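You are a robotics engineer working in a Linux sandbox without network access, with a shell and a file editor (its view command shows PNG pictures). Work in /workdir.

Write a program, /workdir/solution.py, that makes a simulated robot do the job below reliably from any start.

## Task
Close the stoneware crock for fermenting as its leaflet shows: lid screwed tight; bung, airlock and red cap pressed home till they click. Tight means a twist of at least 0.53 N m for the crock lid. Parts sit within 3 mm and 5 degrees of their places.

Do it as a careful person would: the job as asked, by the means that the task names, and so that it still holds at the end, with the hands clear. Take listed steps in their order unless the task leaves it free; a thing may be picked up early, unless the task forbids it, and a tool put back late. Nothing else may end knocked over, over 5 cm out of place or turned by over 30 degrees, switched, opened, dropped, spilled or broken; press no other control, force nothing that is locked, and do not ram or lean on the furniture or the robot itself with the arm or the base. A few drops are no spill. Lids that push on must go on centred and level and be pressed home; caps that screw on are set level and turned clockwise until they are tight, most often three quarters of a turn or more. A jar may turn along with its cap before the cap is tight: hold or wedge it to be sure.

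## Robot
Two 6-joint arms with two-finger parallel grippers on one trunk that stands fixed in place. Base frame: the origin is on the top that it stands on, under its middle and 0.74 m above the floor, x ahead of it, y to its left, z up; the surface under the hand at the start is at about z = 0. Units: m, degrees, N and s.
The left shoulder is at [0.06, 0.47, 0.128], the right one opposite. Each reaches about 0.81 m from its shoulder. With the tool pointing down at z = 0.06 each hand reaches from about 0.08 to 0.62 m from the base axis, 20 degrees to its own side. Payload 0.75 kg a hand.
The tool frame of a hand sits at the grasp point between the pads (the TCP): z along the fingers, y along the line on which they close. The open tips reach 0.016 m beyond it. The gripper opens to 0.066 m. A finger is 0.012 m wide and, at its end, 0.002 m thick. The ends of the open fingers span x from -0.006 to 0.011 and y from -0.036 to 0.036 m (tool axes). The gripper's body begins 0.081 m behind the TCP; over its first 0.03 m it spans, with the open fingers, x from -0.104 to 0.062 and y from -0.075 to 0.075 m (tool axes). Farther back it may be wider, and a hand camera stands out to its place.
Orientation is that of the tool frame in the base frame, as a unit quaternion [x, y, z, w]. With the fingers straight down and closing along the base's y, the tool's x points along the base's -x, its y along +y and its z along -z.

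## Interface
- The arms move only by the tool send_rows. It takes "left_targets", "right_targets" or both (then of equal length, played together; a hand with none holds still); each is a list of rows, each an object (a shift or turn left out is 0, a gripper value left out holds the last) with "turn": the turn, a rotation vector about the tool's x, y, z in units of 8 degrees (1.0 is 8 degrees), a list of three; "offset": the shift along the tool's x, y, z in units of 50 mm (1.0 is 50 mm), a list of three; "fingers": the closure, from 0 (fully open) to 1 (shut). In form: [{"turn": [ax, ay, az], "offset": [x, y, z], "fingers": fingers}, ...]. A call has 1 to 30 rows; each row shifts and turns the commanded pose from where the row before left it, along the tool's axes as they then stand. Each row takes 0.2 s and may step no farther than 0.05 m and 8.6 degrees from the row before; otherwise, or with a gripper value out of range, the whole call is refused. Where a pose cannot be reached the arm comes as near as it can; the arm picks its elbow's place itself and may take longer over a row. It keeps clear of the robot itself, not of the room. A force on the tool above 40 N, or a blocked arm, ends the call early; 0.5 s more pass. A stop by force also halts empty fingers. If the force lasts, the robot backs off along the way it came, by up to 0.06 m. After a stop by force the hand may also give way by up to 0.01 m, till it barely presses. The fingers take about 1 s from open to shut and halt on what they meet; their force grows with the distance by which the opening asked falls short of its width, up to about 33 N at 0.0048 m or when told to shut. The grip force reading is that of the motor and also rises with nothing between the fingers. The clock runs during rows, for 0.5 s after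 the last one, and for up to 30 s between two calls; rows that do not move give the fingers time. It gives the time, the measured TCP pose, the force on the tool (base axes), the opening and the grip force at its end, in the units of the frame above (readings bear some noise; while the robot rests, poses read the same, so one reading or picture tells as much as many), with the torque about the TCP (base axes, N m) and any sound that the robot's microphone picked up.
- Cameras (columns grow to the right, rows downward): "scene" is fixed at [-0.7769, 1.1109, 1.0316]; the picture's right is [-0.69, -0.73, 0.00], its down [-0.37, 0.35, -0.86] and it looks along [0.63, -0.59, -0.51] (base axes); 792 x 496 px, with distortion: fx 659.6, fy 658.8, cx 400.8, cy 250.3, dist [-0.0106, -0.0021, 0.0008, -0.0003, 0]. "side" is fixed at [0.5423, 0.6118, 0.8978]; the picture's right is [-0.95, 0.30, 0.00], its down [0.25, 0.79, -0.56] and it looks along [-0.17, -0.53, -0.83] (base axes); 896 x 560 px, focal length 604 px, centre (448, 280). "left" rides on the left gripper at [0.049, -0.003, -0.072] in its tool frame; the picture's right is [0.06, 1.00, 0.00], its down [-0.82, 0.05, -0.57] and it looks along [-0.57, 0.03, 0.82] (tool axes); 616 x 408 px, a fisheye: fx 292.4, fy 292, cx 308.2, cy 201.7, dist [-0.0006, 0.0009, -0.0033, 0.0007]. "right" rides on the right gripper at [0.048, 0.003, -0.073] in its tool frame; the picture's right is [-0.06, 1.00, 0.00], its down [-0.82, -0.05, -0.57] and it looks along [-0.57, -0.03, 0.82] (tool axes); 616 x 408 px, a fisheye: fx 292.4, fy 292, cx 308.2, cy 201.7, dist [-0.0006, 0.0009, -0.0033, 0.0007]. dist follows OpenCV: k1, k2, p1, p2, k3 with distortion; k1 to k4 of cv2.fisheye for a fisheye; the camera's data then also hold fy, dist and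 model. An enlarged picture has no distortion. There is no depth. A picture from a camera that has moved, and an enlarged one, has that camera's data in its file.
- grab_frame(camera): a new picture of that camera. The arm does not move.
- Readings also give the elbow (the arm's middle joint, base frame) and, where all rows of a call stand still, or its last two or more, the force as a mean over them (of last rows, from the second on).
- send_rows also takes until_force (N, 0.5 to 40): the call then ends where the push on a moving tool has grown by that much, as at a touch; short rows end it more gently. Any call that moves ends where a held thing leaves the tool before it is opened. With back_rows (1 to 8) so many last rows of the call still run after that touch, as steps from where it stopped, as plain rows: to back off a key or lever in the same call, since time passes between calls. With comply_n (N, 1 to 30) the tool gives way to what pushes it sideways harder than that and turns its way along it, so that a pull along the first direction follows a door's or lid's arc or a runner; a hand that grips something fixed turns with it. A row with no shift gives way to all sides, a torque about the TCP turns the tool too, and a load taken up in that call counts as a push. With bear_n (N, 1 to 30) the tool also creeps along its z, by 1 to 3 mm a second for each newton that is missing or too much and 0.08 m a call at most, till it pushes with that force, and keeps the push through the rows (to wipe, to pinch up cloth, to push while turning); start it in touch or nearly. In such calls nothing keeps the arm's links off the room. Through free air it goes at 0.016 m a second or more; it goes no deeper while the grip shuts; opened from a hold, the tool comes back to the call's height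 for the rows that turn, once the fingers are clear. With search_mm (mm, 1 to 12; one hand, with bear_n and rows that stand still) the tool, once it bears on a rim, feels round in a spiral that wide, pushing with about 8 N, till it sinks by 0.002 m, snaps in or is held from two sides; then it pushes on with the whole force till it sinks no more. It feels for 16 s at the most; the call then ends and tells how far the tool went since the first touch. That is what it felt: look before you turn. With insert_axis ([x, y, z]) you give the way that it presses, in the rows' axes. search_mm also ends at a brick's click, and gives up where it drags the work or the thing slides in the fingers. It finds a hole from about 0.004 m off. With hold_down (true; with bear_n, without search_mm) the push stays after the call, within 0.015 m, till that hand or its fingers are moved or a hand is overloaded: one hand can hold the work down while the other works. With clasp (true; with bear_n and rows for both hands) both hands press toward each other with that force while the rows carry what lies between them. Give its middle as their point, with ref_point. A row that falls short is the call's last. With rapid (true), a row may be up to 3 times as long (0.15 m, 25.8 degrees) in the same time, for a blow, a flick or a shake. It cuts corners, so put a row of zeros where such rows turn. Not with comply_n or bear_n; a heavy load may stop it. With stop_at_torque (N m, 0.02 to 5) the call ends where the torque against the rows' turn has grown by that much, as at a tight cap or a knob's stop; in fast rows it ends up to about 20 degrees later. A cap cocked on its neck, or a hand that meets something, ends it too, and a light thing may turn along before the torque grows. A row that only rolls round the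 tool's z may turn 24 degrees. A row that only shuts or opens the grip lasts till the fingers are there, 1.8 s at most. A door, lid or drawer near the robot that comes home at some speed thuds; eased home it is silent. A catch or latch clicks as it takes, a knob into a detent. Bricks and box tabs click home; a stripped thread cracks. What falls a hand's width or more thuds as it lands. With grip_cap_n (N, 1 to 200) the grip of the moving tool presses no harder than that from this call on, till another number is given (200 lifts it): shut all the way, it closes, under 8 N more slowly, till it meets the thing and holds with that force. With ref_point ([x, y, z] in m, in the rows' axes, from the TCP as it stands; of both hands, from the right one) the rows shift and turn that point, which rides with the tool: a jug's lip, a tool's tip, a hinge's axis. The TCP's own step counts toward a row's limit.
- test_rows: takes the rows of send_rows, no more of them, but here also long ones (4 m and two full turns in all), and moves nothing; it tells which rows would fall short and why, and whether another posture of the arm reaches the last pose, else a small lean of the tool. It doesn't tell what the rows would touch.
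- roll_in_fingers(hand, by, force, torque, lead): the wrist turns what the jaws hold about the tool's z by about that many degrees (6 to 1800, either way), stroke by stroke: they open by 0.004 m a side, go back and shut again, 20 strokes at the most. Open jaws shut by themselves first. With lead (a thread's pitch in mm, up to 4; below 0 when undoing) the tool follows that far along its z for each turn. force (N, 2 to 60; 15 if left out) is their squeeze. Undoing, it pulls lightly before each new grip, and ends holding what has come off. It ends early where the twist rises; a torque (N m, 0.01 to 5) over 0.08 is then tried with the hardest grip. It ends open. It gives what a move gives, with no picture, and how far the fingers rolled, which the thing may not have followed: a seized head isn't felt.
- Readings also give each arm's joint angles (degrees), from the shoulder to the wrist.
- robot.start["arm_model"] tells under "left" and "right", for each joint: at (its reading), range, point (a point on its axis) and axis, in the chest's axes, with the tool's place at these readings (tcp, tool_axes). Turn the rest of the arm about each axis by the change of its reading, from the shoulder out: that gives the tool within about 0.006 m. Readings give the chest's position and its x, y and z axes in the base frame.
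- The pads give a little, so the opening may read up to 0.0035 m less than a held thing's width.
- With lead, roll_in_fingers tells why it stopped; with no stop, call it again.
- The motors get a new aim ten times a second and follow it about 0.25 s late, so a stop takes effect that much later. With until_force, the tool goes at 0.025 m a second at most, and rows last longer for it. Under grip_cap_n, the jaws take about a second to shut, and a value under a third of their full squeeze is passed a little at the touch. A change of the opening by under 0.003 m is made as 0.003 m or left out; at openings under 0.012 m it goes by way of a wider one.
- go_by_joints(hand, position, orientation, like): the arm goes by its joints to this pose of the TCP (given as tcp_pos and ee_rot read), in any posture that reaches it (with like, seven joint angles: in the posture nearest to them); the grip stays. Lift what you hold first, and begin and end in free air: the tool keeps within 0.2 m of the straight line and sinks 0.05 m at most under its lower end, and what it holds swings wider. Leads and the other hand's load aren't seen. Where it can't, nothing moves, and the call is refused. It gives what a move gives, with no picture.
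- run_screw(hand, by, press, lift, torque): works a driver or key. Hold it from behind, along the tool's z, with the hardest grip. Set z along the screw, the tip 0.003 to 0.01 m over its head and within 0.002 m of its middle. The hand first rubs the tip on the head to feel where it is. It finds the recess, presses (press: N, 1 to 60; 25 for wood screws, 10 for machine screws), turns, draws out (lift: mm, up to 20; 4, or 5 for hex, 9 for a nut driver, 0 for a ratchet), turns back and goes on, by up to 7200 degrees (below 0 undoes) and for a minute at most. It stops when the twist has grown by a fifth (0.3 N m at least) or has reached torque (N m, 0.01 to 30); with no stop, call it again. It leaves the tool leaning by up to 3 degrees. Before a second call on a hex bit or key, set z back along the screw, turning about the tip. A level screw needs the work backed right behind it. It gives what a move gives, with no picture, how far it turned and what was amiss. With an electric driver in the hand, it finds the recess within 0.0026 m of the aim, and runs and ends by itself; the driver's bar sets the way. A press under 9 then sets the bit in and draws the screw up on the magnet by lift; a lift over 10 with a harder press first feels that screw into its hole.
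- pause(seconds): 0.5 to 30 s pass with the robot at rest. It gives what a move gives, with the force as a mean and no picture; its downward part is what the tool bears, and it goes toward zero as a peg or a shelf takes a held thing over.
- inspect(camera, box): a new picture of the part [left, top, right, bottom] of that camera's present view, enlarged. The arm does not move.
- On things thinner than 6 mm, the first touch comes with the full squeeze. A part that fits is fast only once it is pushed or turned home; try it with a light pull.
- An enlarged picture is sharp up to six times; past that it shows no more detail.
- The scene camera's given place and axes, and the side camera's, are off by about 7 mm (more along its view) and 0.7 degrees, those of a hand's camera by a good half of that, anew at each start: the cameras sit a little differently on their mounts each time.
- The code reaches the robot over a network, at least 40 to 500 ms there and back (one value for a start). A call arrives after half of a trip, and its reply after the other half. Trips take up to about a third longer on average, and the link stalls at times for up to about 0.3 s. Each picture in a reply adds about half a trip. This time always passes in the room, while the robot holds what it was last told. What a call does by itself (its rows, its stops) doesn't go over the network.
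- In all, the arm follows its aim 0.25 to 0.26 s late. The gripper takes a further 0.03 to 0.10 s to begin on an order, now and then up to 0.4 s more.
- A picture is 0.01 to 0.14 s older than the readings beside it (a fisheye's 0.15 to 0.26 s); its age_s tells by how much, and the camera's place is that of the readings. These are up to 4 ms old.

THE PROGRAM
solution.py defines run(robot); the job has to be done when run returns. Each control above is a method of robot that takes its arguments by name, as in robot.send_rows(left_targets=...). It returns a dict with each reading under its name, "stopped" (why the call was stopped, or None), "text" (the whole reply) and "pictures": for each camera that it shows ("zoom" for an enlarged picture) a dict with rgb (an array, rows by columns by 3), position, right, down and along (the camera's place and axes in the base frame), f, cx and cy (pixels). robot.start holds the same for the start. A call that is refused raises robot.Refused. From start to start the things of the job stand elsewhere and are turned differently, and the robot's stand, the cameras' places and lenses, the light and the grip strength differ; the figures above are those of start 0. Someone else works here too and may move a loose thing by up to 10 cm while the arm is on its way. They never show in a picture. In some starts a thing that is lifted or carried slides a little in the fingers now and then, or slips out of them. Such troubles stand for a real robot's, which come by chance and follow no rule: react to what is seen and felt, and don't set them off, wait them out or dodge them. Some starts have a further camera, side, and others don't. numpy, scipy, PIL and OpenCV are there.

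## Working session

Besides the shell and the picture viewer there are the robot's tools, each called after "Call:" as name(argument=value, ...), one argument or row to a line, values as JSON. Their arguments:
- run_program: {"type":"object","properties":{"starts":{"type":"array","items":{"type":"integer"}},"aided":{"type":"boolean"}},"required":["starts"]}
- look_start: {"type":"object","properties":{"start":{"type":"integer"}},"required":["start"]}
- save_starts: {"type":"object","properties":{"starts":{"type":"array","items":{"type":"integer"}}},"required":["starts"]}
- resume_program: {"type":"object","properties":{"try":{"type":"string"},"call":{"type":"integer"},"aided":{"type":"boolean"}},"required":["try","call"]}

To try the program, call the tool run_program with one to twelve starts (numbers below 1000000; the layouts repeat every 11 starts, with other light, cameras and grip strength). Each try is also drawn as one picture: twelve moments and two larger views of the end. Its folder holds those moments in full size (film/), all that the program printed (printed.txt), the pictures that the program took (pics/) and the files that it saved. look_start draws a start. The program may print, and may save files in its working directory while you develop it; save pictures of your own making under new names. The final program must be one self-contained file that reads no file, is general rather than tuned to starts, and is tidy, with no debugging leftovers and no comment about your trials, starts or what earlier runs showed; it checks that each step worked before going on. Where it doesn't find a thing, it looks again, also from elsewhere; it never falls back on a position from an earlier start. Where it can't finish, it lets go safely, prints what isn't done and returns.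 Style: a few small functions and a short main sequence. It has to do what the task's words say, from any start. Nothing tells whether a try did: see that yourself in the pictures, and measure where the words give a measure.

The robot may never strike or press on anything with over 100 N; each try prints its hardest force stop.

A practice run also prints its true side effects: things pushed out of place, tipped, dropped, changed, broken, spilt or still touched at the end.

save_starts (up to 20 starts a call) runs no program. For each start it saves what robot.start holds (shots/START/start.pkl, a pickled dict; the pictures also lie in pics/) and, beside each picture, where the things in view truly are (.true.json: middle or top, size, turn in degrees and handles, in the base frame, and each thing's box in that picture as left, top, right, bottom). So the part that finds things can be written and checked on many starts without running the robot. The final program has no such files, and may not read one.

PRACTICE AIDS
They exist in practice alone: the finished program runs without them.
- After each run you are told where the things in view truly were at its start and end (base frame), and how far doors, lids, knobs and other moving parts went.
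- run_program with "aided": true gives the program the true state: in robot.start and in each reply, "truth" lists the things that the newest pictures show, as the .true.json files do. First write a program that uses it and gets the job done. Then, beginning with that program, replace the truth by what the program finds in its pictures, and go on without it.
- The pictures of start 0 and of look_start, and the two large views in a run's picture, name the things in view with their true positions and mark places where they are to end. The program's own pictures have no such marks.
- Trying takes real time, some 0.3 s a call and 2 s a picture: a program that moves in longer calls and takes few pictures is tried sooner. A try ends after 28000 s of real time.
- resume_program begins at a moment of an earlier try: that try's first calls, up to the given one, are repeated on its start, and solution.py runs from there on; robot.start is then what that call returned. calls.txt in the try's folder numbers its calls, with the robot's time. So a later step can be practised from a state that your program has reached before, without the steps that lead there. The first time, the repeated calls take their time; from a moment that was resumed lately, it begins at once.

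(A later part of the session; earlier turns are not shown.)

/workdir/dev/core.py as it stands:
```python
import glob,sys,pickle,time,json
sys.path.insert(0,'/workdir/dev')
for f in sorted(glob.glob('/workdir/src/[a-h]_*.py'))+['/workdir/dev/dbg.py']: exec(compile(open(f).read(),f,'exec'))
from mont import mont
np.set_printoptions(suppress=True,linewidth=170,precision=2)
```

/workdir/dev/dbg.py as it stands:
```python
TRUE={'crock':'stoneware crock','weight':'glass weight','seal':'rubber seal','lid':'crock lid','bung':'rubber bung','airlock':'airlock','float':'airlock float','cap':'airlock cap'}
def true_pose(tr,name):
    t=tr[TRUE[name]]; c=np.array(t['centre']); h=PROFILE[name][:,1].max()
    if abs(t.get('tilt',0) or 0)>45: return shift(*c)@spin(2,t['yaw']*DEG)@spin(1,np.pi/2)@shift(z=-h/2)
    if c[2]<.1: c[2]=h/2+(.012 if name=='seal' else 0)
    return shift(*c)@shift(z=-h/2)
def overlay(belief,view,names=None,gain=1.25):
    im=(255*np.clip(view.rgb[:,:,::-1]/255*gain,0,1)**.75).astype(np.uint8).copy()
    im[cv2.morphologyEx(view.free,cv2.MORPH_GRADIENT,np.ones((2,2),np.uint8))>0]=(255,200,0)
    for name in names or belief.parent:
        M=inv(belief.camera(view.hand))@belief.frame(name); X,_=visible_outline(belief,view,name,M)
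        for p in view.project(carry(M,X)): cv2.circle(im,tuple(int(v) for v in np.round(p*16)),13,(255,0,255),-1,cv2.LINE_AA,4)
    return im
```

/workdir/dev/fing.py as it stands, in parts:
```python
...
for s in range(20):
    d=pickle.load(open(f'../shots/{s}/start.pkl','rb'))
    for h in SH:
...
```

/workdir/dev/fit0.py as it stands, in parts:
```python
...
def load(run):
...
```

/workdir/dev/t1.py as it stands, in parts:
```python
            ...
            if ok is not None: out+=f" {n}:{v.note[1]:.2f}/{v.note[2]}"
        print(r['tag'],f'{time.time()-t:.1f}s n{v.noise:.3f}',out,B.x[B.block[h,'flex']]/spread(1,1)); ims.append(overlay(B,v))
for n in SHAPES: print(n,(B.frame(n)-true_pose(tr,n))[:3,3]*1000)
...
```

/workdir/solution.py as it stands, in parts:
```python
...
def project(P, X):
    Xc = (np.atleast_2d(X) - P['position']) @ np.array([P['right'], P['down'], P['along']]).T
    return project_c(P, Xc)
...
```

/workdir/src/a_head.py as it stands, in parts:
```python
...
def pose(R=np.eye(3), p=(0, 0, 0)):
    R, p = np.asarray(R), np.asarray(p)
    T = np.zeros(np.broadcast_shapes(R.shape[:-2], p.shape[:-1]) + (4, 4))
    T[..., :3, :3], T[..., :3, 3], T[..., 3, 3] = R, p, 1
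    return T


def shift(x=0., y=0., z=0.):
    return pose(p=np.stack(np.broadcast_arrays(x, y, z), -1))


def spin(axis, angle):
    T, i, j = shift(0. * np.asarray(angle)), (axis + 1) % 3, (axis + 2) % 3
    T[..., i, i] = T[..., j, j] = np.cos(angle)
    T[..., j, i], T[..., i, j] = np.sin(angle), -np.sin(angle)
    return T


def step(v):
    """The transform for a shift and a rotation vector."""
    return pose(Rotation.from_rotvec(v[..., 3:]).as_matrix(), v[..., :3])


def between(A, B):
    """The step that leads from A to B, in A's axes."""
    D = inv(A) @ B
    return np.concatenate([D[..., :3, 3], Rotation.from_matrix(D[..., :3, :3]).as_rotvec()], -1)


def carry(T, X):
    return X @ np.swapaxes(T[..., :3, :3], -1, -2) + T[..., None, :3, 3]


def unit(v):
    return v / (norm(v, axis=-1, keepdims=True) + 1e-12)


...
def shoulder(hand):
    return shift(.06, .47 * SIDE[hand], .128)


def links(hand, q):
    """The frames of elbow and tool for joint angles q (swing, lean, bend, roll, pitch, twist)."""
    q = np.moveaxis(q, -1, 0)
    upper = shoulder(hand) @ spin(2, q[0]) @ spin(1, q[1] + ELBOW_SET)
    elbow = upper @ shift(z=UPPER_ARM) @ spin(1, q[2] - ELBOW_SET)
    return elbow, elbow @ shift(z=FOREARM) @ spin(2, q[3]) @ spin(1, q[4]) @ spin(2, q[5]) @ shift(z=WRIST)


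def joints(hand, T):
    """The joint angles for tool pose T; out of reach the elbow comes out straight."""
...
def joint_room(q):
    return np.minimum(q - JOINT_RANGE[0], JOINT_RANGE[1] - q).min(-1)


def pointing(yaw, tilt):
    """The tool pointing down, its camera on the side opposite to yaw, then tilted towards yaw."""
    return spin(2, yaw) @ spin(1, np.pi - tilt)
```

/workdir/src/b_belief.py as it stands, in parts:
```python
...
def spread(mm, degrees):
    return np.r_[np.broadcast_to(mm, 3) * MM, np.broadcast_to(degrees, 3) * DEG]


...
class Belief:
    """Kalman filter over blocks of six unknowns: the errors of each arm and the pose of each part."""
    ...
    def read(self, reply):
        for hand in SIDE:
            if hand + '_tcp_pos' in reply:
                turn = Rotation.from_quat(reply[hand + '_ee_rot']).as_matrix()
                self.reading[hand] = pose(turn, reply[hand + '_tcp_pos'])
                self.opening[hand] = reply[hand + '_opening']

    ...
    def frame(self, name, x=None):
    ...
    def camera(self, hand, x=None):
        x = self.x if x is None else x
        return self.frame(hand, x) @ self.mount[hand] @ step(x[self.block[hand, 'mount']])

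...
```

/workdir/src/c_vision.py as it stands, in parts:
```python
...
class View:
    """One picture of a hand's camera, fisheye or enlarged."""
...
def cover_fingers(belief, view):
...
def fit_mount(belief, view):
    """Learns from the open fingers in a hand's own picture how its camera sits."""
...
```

View /workdir/pics/m.png

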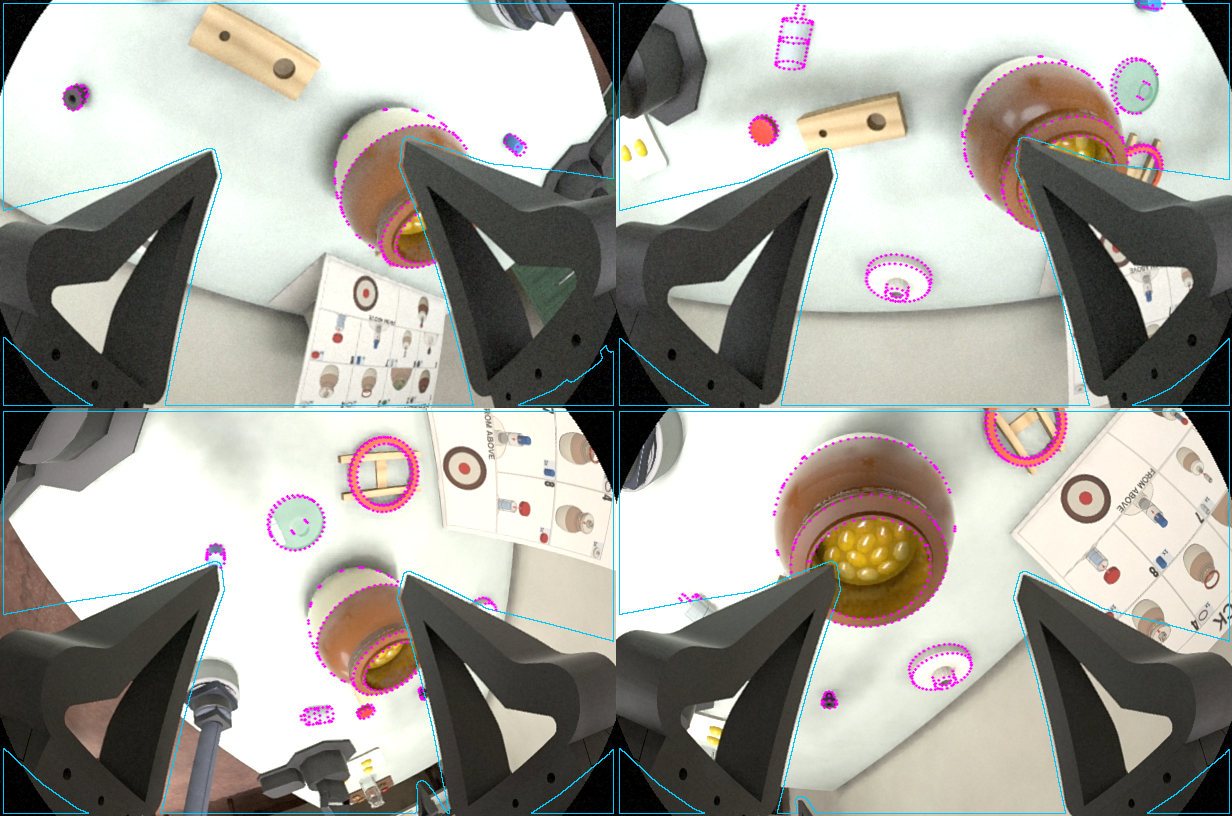

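```bash
cd /workdir/src; cat > d_plan.py <<'E'


# ---------------------------------------------------------------- keeping clear

# Balls (x, y, z, radius in mm) that hold the hand's body, its camera and the wrist, in the tool frame.
BODY = np.array([(0, 48, -98, 28), (0, -48, -98, 28), (0, 0, -120, 40), (-45, 0, -115, 25), (-85, 0, -112, 34),
                 (46, 0, -86, 20), (0, 0, -165, 38), (0, 0, -200, 42)]) * MM
FINGER_BALLS = np.array([(3, 1, 11, 4), (2, 4, 0, 8), (1, 8, -14, 13), (2, 18, -45, 24)]) * MM


def arm_balls(hand, q, opening):
    """Centres and radii of balls round the fingers, the hand and the forearm."""
    elbow, tool = links(hand, q)
    finger = FINGER_BALLS + [0, opening / 2, 0, 0]
    balls = np.r_[finger, finger * [1, -1, 1, 1], BODY]
    forearm = np.linspace((0, 0, 0), (0, 0, .24), 5)
    return np.concatenate([carry(tool, balls[:, :3]), carry(elbow, forearm)], -2), np.r_[balls[:, 3], [.04] * 5]


def skin_points(name):
    r, z = PROFILE[name].T
    return carry(spin(2, np.arange(8) * np.pi / 4), np.c_[r, 0 * r, z]).reshape(-1, 3)


def distance_to(name, T, X):
    """How far the points X are from the surface of a part at T."""
    X, corner, run = carry(inv(T), X), PROFILE[name][:-1], np.diff(PROFILE[name], axis=0)
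    off = np.stack([np.hypot(X[..., 0], X[..., 1]), X[..., 2]], -1)[..., None, :] - corner
    along = ((off * run).sum(-1) / (run * run).sum(-1)).clip(0, 1)
    return norm(off - along[..., None] * run, axis=-1).min(-1)


def clearance(belief, hand, q, opening, touching=()):
    """The least distance of the arm, and of what it carries, from everything else, for each posture q."""
    X, r = arm_balls(hand, q, opening)
    tips = 2 * len(FINGER_BALLS)
    gaps = [norm(X[:, :tips + len(BODY)] - shoulder(hand)[:3, 3], axis=-1) - r[:tips + len(BODY)] - .07]
    for name, parent in belief.parent.items():
        if parent == hand and name not in touching:
            held = carry(inv(belief.frame(hand)) @ belief.frame(name), skin_points(name))
            X, r = np.concatenate([X, carry(links(hand, q)[1], held)], -2), np.r_[r, np.zeros(len(held))]
    other, other_r = arm_balls(OTHER[hand], joints(OTHER[hand], belief.frame(OTHER[hand])), .066)
    solid = slice(tips if touching else 0, None)
    gaps += [(X[..., 2] - r)[:, solid], np.hypot(X[..., 0], X[..., 1]) - r - .045, .66 - X[..., 0] - r,
             (norm(X[..., None, :] - other, axis=-1) - other_r).min(-1) - r - .01]
    for name, parent in belief.parent.items():
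        if parent != hand:
            gaps.append((distance_to(name, belief.frame(name), X) - r)[:, solid if name in touching else slice(None)])
    return np.concatenate(gaps, -1).min(-1)


def ease(belief, hand, T, opening, touching=()):
    """How comfortable each of the tool poses T is: 1 at best, below 0 where it can't be taken."""
    q = joints(hand, T.reshape(-1, 4, 4))
    worth = np.minimum(joint_room(q) / (20 * DEG), 1)
    can = worth > 0
    if can.any():
        worth[can] = np.minimum(worth[can], clearance(belief, hand, q[can], opening, touching) / .025)
    return worth.reshape(T.shape[:-2])


def joint_path(stops):
    """Postures through the stops, near enough to each other to be rows."""
    legs = [np.linspace(a, b, 2 + int(norm((b - a) * [1.4, 1.4, 1.2, .8, .9, .8]) / (5 * DEG)))[1:]
            for a, b in zip(stops, stops[1:])]
    return np.concatenate([stops[:1], *legs])


def route(belief, hand, goal):
    """A clear way to the goal in joint angles, straight or through one or two stops; None if there is none."""
    start, end = joints(hand, belief.frame(hand)), joints(hand, goal)
    gap = lambda q: clearance(belief, hand, q, belief.opening[hand])
    ends, ways = gap(np.array([start, end])), []
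    for attempt in range(300):
        share = np.sort(RANDOM.random((min(attempt, 1 + attempt % 2), 1)), 0)
        lift = RANDOM.normal([0, -10, 0, 0, 0, 0], [12, 12, 15, 8, 15, 8], (len(share), 6)) * DEG * (1 + attempt / 100)
        q = joint_path(np.array([start, *(start + share * (end - start) + lift).clip(*JOINT_RANGE), end]))
        run = np.r_[0, np.cumsum(norm(np.diff(q, axis=0), axis=1))]
        wanted = np.minimum(.035, np.minimum(ends[0] + .02 * run, ends[1] + .02 * (run[-1] - run)) - .004)
        if (gap(q) > wanted).all():
            ways.append(q)
            if attempt == 0 or len(ways) == 4:
                break
    return min(ways, key=len) if ways else None
E
cat > e_move.py <<'E'


# ---------------------------------------------------------------- moving and looking

class Trouble(Exception):
    """A step that went wrong and may be tried again."""


OPEN = .066


class Cell:
    """The robot together with what is known about it and its work."""

    def __init__(self, robot):
        self.robot, self.belief = robot, Belief(robot.start)
        self.frame = self.belief.frame

    def call(self, control, **arguments):
        reply = getattr(self.robot, control)(**arguments)
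        self.belief.read(reply)
        return reply

    def play(self, hand, path, **options):
        """Shifts and turns the commanded pose as the poses of path follow each other."""
        rows = [{'offset': list(v[:3] / .05), 'turn': list(v[3:] / (8 * DEG))} for v in between(path[:-1], path[1:])]
        for first in range(0, len(rows), 30):
            reply = self.call('send_rows', **{hand + '_targets': rows[first:first + 30]}, **options)
            if reply['stopped']:
                break
        return reply

    def glide(self, hand, goal, pace=.015, **options):
        """A straight move by the difference between where the tool is and the goal."""
        here = self.frame(hand)
        v = between(here, goal)
        count = 1 + int(max(norm(v[:3]) / pace, norm(v[3:]) / (5 * DEG)))
        return self.play(hand, here @ step(np.linspace(0 * v, v, count + 1)), **options)

    def settle(self, hand, goal, within=1.5 * MM, turned=1 * DEG, tries=8):
        """Repeats small moves until the soft arm really rests at the goal."""
        for _ in range(tries):
            v = between(self.frame(hand), goal)
            if norm(v[:3]) < within and norm(v[3:]) < turned:
                return True
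            self.glide(hand, goal)
        return False

    def travel(self, hand, goal):
        q = route(self.belief, hand, goal)
        if q is None:
            raise Trouble(f'no clear way for the {hand} hand')
        q += joints(hand, self.belief.reading[hand]) - q[0]
        stopped = self.play(hand, links(hand, np.r_[q, q[-1:]])[1])['stopped']
        if stopped:
            raise Trouble(f'the {hand} hand was stopped: {stopped}')
        self.settle(hand, goal, 8 * MM, 3 * DEG, 2)

    def fingers(self, hand, opening, **options):
        rows = [{'fingers': float(np.clip(1 - opening / OPEN, 0, 1))}, {}]
        return self.call('send_rows', **{hand + '_targets': rows}, **options)

    def view(self, hand, around=None):
        """A new picture of the hand's camera, enlarged round the given points if there are any."""
        if around is None:
            picture = self.call('grab_frame', camera=hand)['pictures'][hand]
        else:
            wide = self.robot.start['pictures'][hand]
            uv = View(hand, wide).project(carry(inv(self.belief.camera(hand)), around))
            half = np.clip(.6 * np.ptp(uv, axis=0).max() + 8, 52, 180)
            middle = ((uv.min(0) + uv.max(0)) / 2).clip(half, np.array(wide['rgb'].shape[1::-1]) - half)
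            box = [int(v) for v in np.r_[middle - half, middle + half]]
            picture = self.call('inspect', camera=hand, box=box)['pictures']['zoom']
        self.belief.age(hand), self.belief.age(OTHER[hand])
        view = View(hand, picture)
        cover_fingers(self.belief, view)
        return view

    def look(self, hand, *closely):
        """Fits every known part in a new picture, enlarged on the named ones. Tells for each whether it was there."""
        points = [carry(self.frame(name), skin_points(name)) for name in closely]
        view = self.view(hand, np.concatenate(points) if closely else None)
        return {name: fit_part(self.belief, view, name) for name in self.belief.parent}
E
cat > f_steps.py <<'E'


# ---------------------------------------------------------------- taking and placing

# Where the fingertips take a part (height on it, offset from its axis), how wide it is there,
# and how high above the crock's foot it ends.
Job = namedtuple('Job', 'height offset width seat')
JOBS = {
    'weight': Job(19 * MM, 0, 21.8 * MM, 120 * MM),
    'seal': Job(2 * MM, 48.5 * MM, 9 * MM, 157 * MM),
    'lid': Job(24 * MM, 0, 39.6 * MM, 146 * MM),
    'bung': Job(16.5 * MM, 0, 29.1 * MM, 176 * MM),
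    'airlock': Job(45 * MM, 0, 34.6 * MM, 183 * MM),
    'float': Job(23 * MM, 0, 22.7 * MM, 210 * MM),
    'cap': Job(4 * MM, 0, 41.6 * MM, 248 * MM),
}
TIP = shift(3 * MM, 0, 13 * MM)
YAWS = np.arange(0, 360, 10) * DEG
Grip = namedtuple('Grip', 'worth hand take give hold')


def up(height, T):
    return shift(z=height) @ T


def seat(cell, name):
    return cell.frame('crock') @ shift(z=JOBS[name].seat)


def plan_grip(cell, name):
    """The hand, and the turns about the part's axis at both ends, that make taking and placing easiest."""
    job, here, there = JOBS[name], cell.frame(name), seat(cell, name)
    lying = abs(here[2, 2]) < .5
    tilts = [t * DEG for t in (range(45, 96, 5) if lying else range(0, 46, 5))]
    grips = []
    for hand in SIDE:
        for tilt in tilts + [-t for t in tilts]:
            for offset in {job.offset, -job.offset}:
                hold = shift(0, offset, job.height) @ pointing(0, tilt) @ inv(TIP)
                take, give = (T @ spin(2, YAWS) @ hold for T in (here, there))
                worths = []
                for T, touching in ((take, (name,)), (give, tuple(SHAPES))):
                    worth = np.minimum(ease(cell.belief, hand, T, job.width + .015, touching),
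                                       ease(cell.belief, hand, up(.05, T), job.width + .015, touching))
                    worths.append(worth - .15 * norm(joints(hand, T)[:, [3, 5]], axis=1) - 9 * (abs(T[:, 2, 1]) > .1))
                i, j = worths[0].argmax(), worths[1].argmax()
                worth = min(worths[0][i], worths[1][j]) + .1 * (worths[0][i] + worths[1][j]) - .5 * abs(tilt)
                grips.append(Grip(worth, hand, spin(2, YAWS[i]), spin(2, YAWS[j]), hold))
    return max(grips, key=lambda grip: grip.worth)


def rest(cell, hand):
    cell.travel(hand, shift(.2, .36 * SIDE[hand], .3) @ pointing(-40 * DEG * SIDE[hand], 0))


def watch(cell, hand, target, distance=.17, tilts=(50, 60, 70)):
    """Points the hand, and with it the camera, at a point."""
    yaw, tilt = np.meshgrid(YAWS, np.array(tilts) * DEG)
    T = (shift(*target) @ pointing(yaw, tilt) @ shift(z=-distance)).reshape(-1, 4, 4)
    worth = ease(cell.belief, hand, T, OPEN) - .2 * norm(joints(hand, T)[:, [3, 5]], axis=1)
    cell.travel(hand, T[worth.argmax()])
E
cat > /workdir/dev/harness.py <<'E'

import pickle, time as _time
np.set_printoptions(suppress=True,linewidth=170,precision=1)
class Dev:
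    log=[]; truth={}; n=0; last={}; cell=None; t0=_time.time()
def _strip(r):
    r=dict(r)
    if r.get('pictures'): r['pictures']={k:{a:b for a,b in p.items() if a!='rgb'} for k,p in r['pictures'].items()}
    return r
_init=Cell.__init__
def _i(s,robot):
    _init(s,robot); Dev.cell=s; Dev.log=[('start',{},_strip(robot.start))]; Dev.last.update(robot.start)
    Dev.truth.update({t['name']:t for t in robot.start.get('truth',[])})
Cell.__init__=_i
_call=Cell.call
def _c(s,control,**kw):
    r=_call(s,control,**kw); Dev.n+=1; rr=_strip(r); rr['n']=Dev.n; Dev.log.append((control,kw,rr)); Dev.last.update(r)
    Dev.truth.update({t['name']:t for t in r.get('truth',[])})
    if r['stopped']: print(f'  [{Dev.n}] stopped:',r['stopped'])
    for line in r['text'].split('\n'):
        if any(w in line.lower() for w in ('sound','click','thud','crack','heard','microphone')): print(f'  [{Dev.n}]',line[:200])
    return r
Cell.call=_c
_view=Cell.view
def _v(s,hand,around=None):
    Dev.view=_view(s,hand,around); Dev.notes=''
    b=s.belief; Dev.log[-1][2]['belief']=pickle.dumps({k:getattr(b,k) for k in vars(b)})
    return Dev.view
Cell.view=_v
_fit=fit_part
def fit_part(belief,view,name,*a,**k):
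    ok=_fit(belief,view,name,*a,**k)
    if ok is not None: Dev.notes+=f' {name}{"" if ok else "!"}:{view.note[1]:.2f}/{view.note[2]}'
    return ok
_look=Cell.look
def _l(s,hand,*c,**k):
    r=_look(s,hand,*c,**k); print(f'  [{Dev.n}] look {hand} {c}',Dev.notes)
    cv2.imwrite(f'o{Dev.n:03d}.jpg',overlay(s.belief,Dev.view)); return r
Cell.look=_l
def tilt_of(T): return np.degrees(T[:2,2])
def tell(label,*names):
    c=Dev.cell; out=f'[{Dev.n}] {label}:'
    for n in names:
        if n in SIDE:
            out+=f"\n    {n} F{np.array(Dev.last[n+'_wrist_force'])} M{np.array(Dev.last[n+'_torque'])*100} op{Dev.last[n+'_opening']*1000:.1f} g{Dev.last[n+'_grasp_force']} tip{(c.frame(n)@TIP)[:3,3]*1000} q{np.degrees(joints(n,c.frame(n)))}"; continue
        h=PROFILE[n][:,1].max()/2; T=c.frame(n)@shift(z=h); out+=f"\n    {n} belief{(T[:3,3]-c.frame('crock')[:3,3])*1000} tilt{tilt_of(T)}"
        if TRUE[n] in Dev.truth:
            t=Dev.truth[TRUE[n]]; k=np.array(Dev.truth[TRUE['crock']]['centre'])*[1,1,0]
            out+=f" true{(np.array(t['centre'])-k*(n!='crock'))*1000} tilt {t.get('tilt')} yaw {t.get('yaw')}"
    print(out)
def seed(cell,n):
    T=true_pose(Dev.truth,n); lying=abs(T[2,2])<.5
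    cell.belief.put(n,T,None,spread((.3,4,4),(4,.2,0)) if lying else spread((4,4,.5),(.1,.1,0)))
def save(): pickle.dump(Dev.log,open('log.pkl','wb'))
E
cat > /workdir/dev/mk.sh <<'E'
#!/bin/bash
cd /workdir; cat src/[a-h]_*.py dev/dbg.py dev/harness.py "$@" > solution.py; python3 -c "import ast;ast.parse(open('solution.py').read())"
E
chmod +x /workdir/dev/mk.sh
cat > /workdir/dev/t2.py <<'E'
from core import *
class C: pass
for s in range(11):
    st=pickle.load(open(f'../shots/{s}/start.pkl','rb')); tr={}
    for f in glob.glob(f'../shots/{s}/pics/*.true.json'):
        d=json.load(open(f))
        for t in (d if isinstance(d,list) else d.get('things',[])): tr[t['name']]=t
    c=C(); c.belief=B=Belief(st); c.frame=B.frame
    for h in SIDE: B.reading[h]=shift(.2, .36 * SIDE[h], .3) @ pointing(-40 * DEG * SIDE[h], 0)
    for n in SHAPES: B.put(n,true_pose(tr,n),None,spread(1,1))
    out=f'{s}'; t=time.time()
    for n in JOBS:
        g=plan_grip(c,n); T1=c.frame(n)@g.take@g.hold; T2=seat(c,n)@g.give@g.hold
        tl=np.degrees(np.arcsin(-g.hold[2,0]))
        out+=f' {n}:{g.hand[0]}{tl:.0f}({g.worth+.5*abs(tl)*DEG:.1f})'
        if n=='airlock': out+=str(np.degrees(joints(g.hand,T1))[3:].round())+str(np.degrees(joints(g.hand,T2))[3:].round())
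        B.put(n,seat(c,n),'crock',spread(1,1))
    print(out,f'{time.time()-t:.1f}s')
E
cd /workdir/dev; python3 t2.py
```

```text
0 weight:l20(1.0) seal:l20(1.1) lid:r25(1.0) bung:r25(0.9) airlock:l-75(0.9)[ 14.  52. -55.][79. 73. 78.] float:r30(0.9) cap:r35(0.8) 2.5s
1 weight:l0(1.1) seal:l0(1.2) lid:r20(1.2) bung:r20(1.0) airlock:r55(0.9)[44. 55. 48.][ 47.  37. -61.] float:l15(1.0) cap:r30(0.8) 2.9s
2 weight:l0(1.1) seal:l0(1.2) lid:r25(1.0) bung:l15(1.2) airlock:r55(1.0)[44. 56. 54.][-45.  39.  58.] float:l15(1.0) cap:r35(0.7) 2.9s
3 weight:l0(1.1) seal:l0(1.2) lid:r35(1.1) bung:r15(1.0) airlock:r-60(0.9)[ 37.  37. -73.][60. 89. 84.] float:l15(1.1) cap:r25(0.9) 2.8s
4 weight:l15(1.1) seal:l15(1.1) lid:r0(1.2) bung:l25(1.1) airlock:l60(-0.6)[  -5.   46. -170.][ 61.  42. -78.] float:l30(0.8) cap:r15(1.0) 3.0s
5 weight:l20(0.9) seal:l20(1.0) lid:r30(1.0) bung:l30(1.0) airlock:r50(1.0)[23. 74. 21.][-23.  38.  31.] float:r40(1.0) cap:r40(0.9) 2.3s
6 weight:r20(1.2) seal:l45(0.8) lid:r20(1.2) bung:r20(0.7) airlock:r-55(0.8)[-32.  78. 126.][55. 73. 95.] float:r30(0.9) cap:r30(0.8) 2.4s
7 weight:l15(1.2) seal:l15(1.2) lid:r25(1.0) bung:l20(1.1) airlock:r55(1.0)[-3. 93. -4.][ 44.  38. -56.] float:r35(1.0) cap:r40(0.8) 2.7s
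8 weight:l5(1.1) seal:l0(1.2) lid:r25(1.0) bung:l30(1.1) airlock:r65(0.9)[28. 63. 63.][-70.  46.  88.] float:l15(1.1) cap:r35(0.7) 2.8s
9 weight:r10(1.2) seal:l0(1.2) lid:r10(1.2) bung:r15(1.0) airlock:r50(1.0)[13. 83. 14.][ 36.  38. -48.] float:l15(0.9) cap:r25(0.9) 2.9s
10 weight:r0(1.2) seal:l5(1.2) lid:r5(1.2) bung:r5(1.2) airlock:r50(0.8)[-72.  35. -60.][-42.  42.  59.] float:l15(1.0) cap:r-25(0.9) 3.2s
```

```bash
cd /workdir; cat > dev/e4.py <<'E'

def survey(cell):
    for n in SHAPES: seed(cell,n)
    for hand in SIDE:
        view=View(hand,cell.robot.start['pictures'][hand]); print('mount',fit_mount(cell.belief,view))
        cover_fingers(cell.belief,view)
        for n in SHAPES: fit_part(cell.belief,view,n)
    for hand in SIDE: rest(cell,hand)
    for hand in SIDE:
        s=SIDE[hand]
        for p,yaw,tilt in (((.25,.2*s,.28),-70*s,0),((.36,.25*s,.25),-130*s,-5),((.2,.22*s,.25),-20*s,5)):
            cell.travel(hand,shift(*p)@pointing(yaw*DEG,tilt*DEG)); cell.look(hand)
        rest(cell,hand)
    tell('survey',*SHAPES)
def pick(cell,name):
    grip=plan_grip(cell,name); hand=grip.hand; job=JOBS[name]
    print('=====',name,hand,np.degrees(np.arcsin(-grip.hold[2,0])),grip.worth)
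    goal=lambda: cell.frame(name)@grip.take@grip.hold
    cell.travel(hand,up(.06,goal())); cell.look(hand)
    cell.fingers(hand,job.width+.02)
    cell.settle(hand,up(.03,goal())); cell.look(hand,name)
    cell.glide(hand,up(.01,goal())); ok=cell.settle(hand,goal(),1*MM); tell(f'at {ok}',name,hand)
    cell.fingers(hand,0); tell('shut',name,hand)
    cell.belief.put(name,cell.frame(name),hand,spread(1.5,(3,3,0)))
    cell.glide(hand,up(.05,cell.frame(hand))); tell('lifted',name,hand)
    cell.look(hand); cell.look(hand,name); tell('seen',name,hand)
    return grip
def aim(cell,name,grip,height):
    hand=grip.hand
    part=cell.frame(name); want=up(height,seat(cell,name))
    inhand=inv(cell.frame(hand))@part
    nominal=want@grip.give@grip.hold
    got=nominal@inhand
    w=np.cross(got[:3,2],want[:3,2]); R=step(np.r_[0,0,0,unit(w)*np.arcsin(norm(w))])
    return pose((R@got)[:3,:3],want[:3,3])@inv(inhand)
def lower(cell,name,grip,hs):
    hand=grip.hand
    for h in hs:
        cell.glide(hand,aim(cell,name,grip,h)); d=(cell.frame(name)-up(h,seat(cell,name)))[:3,3]*1000
        tell(f'h {h*1000:.0f} err {d}',name,hand)
def bring(cell,name,grip,h):
    hand=grip.hand; o=OTHER[hand]
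    cell.travel(hand,aim(cell,name,grip,h)); cell.look(hand)
    watch(cell,o,(seat(cell,name)@shift(z=h*.7))[:3,3]); cell.look(o); cell.look(o,name); tell('over',name,hand)
def leave(cell,name,grip):
    hand=grip.hand; o=OTHER[hand]
    cell.fingers(hand,JOBS[name].width+.008)
    cell.belief.put(name,cell.frame(name),'crock',spread(2,(3,3,0)))
    tell('open',name,hand)
    cell.glide(hand,up(.06,cell.frame(hand))); cell.look(hand); cell.look(o,name); tell('left',name,'crock')
    rest(cell,o); rest(cell,hand)
def run(robot):
    cell=Cell(robot)
    try:
        survey(cell)
        g=pick(cell,'weight'); bring(cell,'weight',g,.07); cell.settle(g.hand,aim(cell,'weight',g,.05)); lower(cell,'weight',g,[.04,.03,.02,.015,.01,.005,0,-.005,-.01]); leave(cell,'weight',g)
        g=pick(cell,'seal'); bring(cell,'seal',g,.04); cell.settle(g.hand,aim(cell,'seal',g,.02)); cell.look(OTHER[g.hand],'seal'); lower(cell,'seal',g,[.016,.013,.01,.008,.006,.004,.003]); leave(cell,'seal',g)
        g=pick(cell,'lid'); bring(cell,'lid',g,.05); cell.settle(g.hand,aim(cell,'lid',g,.03)); cell.look(OTHER[g.hand],'lid'); lower(cell,'lid',g,[.025,.02,.016,.012,.009,.006,.003]); cell.look(OTHER[g.hand],'lid')
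    finally: save()
E
dev/mk.sh dev/e4.py
```

```text
(no output)
```

Call:
run_program(
  starts=[1],
  aided=true,
)

```text
start 1: the program crashed; ended at 0 s after 0 calls; force stops 0; side effects: none; picture: runs/007_start1/film.png
truly, at the start (base frame, m): stoneware crock middle [0.272, 0.029, 0.081], turned 16.0 degrees; glass weight middle [0.244, 0.189, 0.017], turned -93.0 degrees; rubber seal middle [0.382, 0.207, 0.015], turned -103.0 degrees; airlock float middle [0.131, 0.2, 0.015], turned -128.0 degrees; crock lid middle [0.557, -0.197, 0.022], turned -55.0 degrees; rubber bung middle [0.391, -0.359, 0.013], turned 110.0 degrees; airlock middle [0.122, -0.214, 0.017], turned -32.0 degrees; airlock cap middle [0.23, -0.314, 0.006], turned -22.0 degrees; airlock holder middle [0.25, -0.18, 0.013], turned -90.0 degrees; seal rest middle [0.382, 0.207, 0.006], turned -103.0 degrees; fermenting crock leaflet middle [0.579, 0.286, 0.133], turned -92.0 degrees; light switch rocker middle [0.684, 0.15, 0.453], turned to 7.0 degrees (shut -7.0, open 7.0)
truly, at the end (base frame, m): stoneware crock middle [0.272, 0.029, 0.081], turned 16.0 degrees; glass weight middle [0.244, 0.189, 0.017], turned -93.0 degrees; rubber seal middle [0.382, 0.207, 0.015], turned -103.0 degrees; airlock float middle [0.131, 0.2, 0.015], turned -128.0 degrees; crock lid middle [0.557, -0.197, 0.022], turned -55.0 degrees; rubber bung middle [0.391, -0.359, 0.013], turned 110.0 degrees; airlock middle [0.122, -0.214, 0.017], turned -32.0 degrees; airlock cap middle [0.23, -0.314, 0.006], turned -22.0 degrees; airlock holder middle [0.25, -0.18, 0.013], turned -90.0 degrees; seal rest middle [0.382, 0.207, 0.006], turned -103.0 degrees; fermenting crock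 leaflet middle [0.579, 0.286, 0.133], turned -92.0 degrees; light switch rocker middle [0.684, 0.15, 0.453], turned to 7.0 degrees (shut -7.0, open 7.0)
truly, parts that move: light switch rocker turns from -7 (shut) to 7 (open) degrees: 7 at the start, 7 to 7 on the way, 7 at the end
mount True
Traceback (most recent call last):
  File "solution.py", line 780, in run
    survey(cell)
    ~~~~~~^^^^^^
  File "solution.py", line 732, in survey
    for n in SHAPES: fit_part(cell.belief,view,n)
                     ~~~~~~~~^^^^^^^^^^^^^^^^^^^^
  File "solution.py", line 704, in fit_part
    if ok is not None: Dev.notes+=f' {name}{"" if ok else "!"}:{view.note[1]:.2f}/{view.note[2]}'
                       ^^^^^^^^^
AttributeError: type object 'Dev' has no attribute 'notes'
```

```bash
cd /workdir; sed -i "s/log=\[\]; truth={}/notes=''; log=[]; truth={}/" dev/harness.py; dev/mk.sh dev/e4.py
```

```text
(no output)
```

Call:
run_program(
  starts=[1],
  aided=true,
)

```text
start 1: the program ran to its end; ended at 214 s after 159 calls; force stops 0; side effects: fc lid is still touched; picture: runs/008_start1/film.png
truly, at the start (base frame, m): stoneware crock middle [0.272, 0.029, 0.081], turned 16.0 degrees; glass weight middle [0.244, 0.189, 0.017], turned -93.0 degrees; rubber seal middle [0.382, 0.207, 0.015], turned -103.0 degrees; airlock float middle [0.131, 0.2, 0.015], turned -128.0 degrees; crock lid middle [0.557, -0.197, 0.022], turned -55.0 degrees; rubber bung middle [0.391, -0.359, 0.013], turned 110.0 degrees; airlock middle [0.122, -0.214, 0.017], turned -32.0 degrees; airlock cap middle [0.23, -0.314, 0.006], turned -22.0 degrees; airlock holder middle [0.25, -0.18, 0.013], turned -90.0 degrees; seal rest middle [0.382, 0.207, 0.006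], turned -103.0 degrees; fermenting crock leaflet middle [0.579, 0.286, 0.133], turned -92.0 degrees; light switch rocker middle [0.684, 0.15, 0.453], turned to 7.0 degrees (shut -7.0, open 7.0)
truly, at the end (base frame, m): stoneware crock middle [0.272, 0.029, 0.081], turned 16.0 degrees; glass weight middle [0.272, 0.029, 0.139], turned -124.0 degrees; rubber seal middle [0.272, 0.03, 0.161], turned -117.0 degrees; airlock float middle [0.131, 0.2, 0.015], turned -128.0 degrees; crock lid middle [0.272, 0.029, 0.175], turned -17.0 degrees; rubber bung middle [0.391, -0.359, 0.013], turned 110.0 degrees; airlock middle [0.122, -0.214, 0.017], turned -32.0 degrees; airlock cap middle [0.23, -0.314, 0.006], turned -22.0 degrees; airlock holder middle [0.25, -0.18, 0.013], turned -90.0 degrees; seal rest middle [0.383, 0.208, 0.006], turned -103.0 degrees; fermenting crock leaflet middle [0.579, 0.286, 0.133], turned -92.0 degrees
truly, parts that move: light switch rocker turns from -7 (shut) to 7 (open) degrees: 7 at the start, 7 to 7 on the way, 7 at the end
look right ()  lid:0.65/189
  [139] look right ('lid',)  lid:0.66/260
[139] seen:
    lid belief[ 279.4 -229.9   49.2] tilt[1.7 1. ] true[ 281. -231.   51.] tilt 2 yaw -56.0
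    right F[-1.6  0.  -6.5] M[ 16. -17.  -3.] op40.1 g32.6 tip[ 551.8 -201.6   51.3] q[28.4 33.3 74.2  0.7 55.6 -1.5]
  [141] look right ()  lid:0.71/177
  [144] look left ()  crock:0.68/68 seal:0.73/116 lid:0.77/130 airlock:0.59/56 cap:0.90/21
  [145] look left ('lid',)  crock:0.56/134 weight:0.56/27 seal:0.59/294 lid:0.83/359 cap:0.87/22
[145] over:
    lid belief[  0.1   0.3 219.5] tilt[-2.2  0.6] true[  0.  -1. 219.] tilt 2 yaw -16.0
    right F[ 2.   3.2 -1.4] M[18. -3.  2.] op40.1 g32.8 tip[273.3  28.  221.5] q[67.2 24.4 56.6 -0.8 79.8 -3.3]
  [151] look left ('lid',)  crock:0.68/99 seal:0.52/153 lid:0.85/343 cap:0.89/20
[152] h 25 err [ 0.4 -0.8  2.5]:
    lid belief[  0.7  -0.6 195.5] tilt[0.2 0.2] true[  1.  -1. 195.] tilt 0 yaw -17.0
    right F[ 5.7 11.1  4.5] M[-21.  16.   2.] op40.1 g32.9 tip[273.9  27.2 197.4] q[66.1 24.  61.7  1.6 75.6 -3.6]
[153] h 20 err [ 0.  -1.2 -1.8]:
    lid belief[  0.3  -0.9 186.2] tilt[0.2 0.5] true[  0.  -2. 186.] tilt 0 yaw -17.0
    right F[ 6.8 12.5  3.8] M[-19.  15.  -4.] op40.1 g32.1 tip[273.6  26.8 188.2] q[66.2 24.1 63.3  1.6 74.3 -3.9]
[154] h 16 err [ 0.8  0.6 -0.8]:
    lid belief[  0.9   0.7 183.2] tilt[-0.1 -0.1] true[  1.   0. 183.] tilt 0 yaw -16.0
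    right F[ 7.1 12.5  2.4] M[-20.  11.   8.] op40.1 g31.6 tip[274.2  28.4 185.2] q[66.2 23.9 64.4  1.6 72.8 -4.1]
[155] h 12 err [-1.4  0.5  0.2]:
    lid belief[ -1.2   0.5 180.2] tilt[-0.1 -0.2] true[ -1.   0. 180.] tilt 0 yaw -16.0
    right F[ 7.4 12.6  3.3] M[-23.  15.   4.] op40.1 g32.1 tip[272.1  28.3 182.2] q[66.4 23.5 65.6  1.6 71.8 -3.9]
[156] h 9 err [-1.7 -0.2  2.8]:
    lid belief[ -1.5  -0.2 179.8] tilt[-0.  -0.2] true[ -2.  -1. 179.] tilt 0 yaw -16.0
    right F[-0.7  2.3 -3.3] M[ 20. -13.  -4.] op40.1 g32.6 tip[271.7  27.5 181.8] q[66.3 23.4 65.8  1.7 71.8 -3.9]
[157] h 6 err [ 0.1 -0.1  4.8]:
    lid belief[  0.3  -0.2 178.8] tilt[-0.2 -0.3] true[  0.  -1. 178.] tilt 0 yaw -16.0
    right F[3.8 8.5 3.5] M[-26.   5.   0.] op40.1 g31.9 tip[273.5  27.6 180.7] q[66.2 23.4 66.   1.6 71.3 -4.2]
[158] h 3 err [0.4 0.6 4.9]:
    lid belief[  0.5   0.5 175.9] tilt[-0.2 -0.6] true[  0.   0. 175.] tilt 0 yaw -17.0
    right F[3.5 9.4 5.8] M[-37. -21.   0.] op39.9 g31.7 tip[273.8  28.2 177.8] q[66.1 23.4 66.7  1.8 70.5 -4.5]
  [159] look left ('lid',)  crock:0.66/30 lid:0.89/337
```

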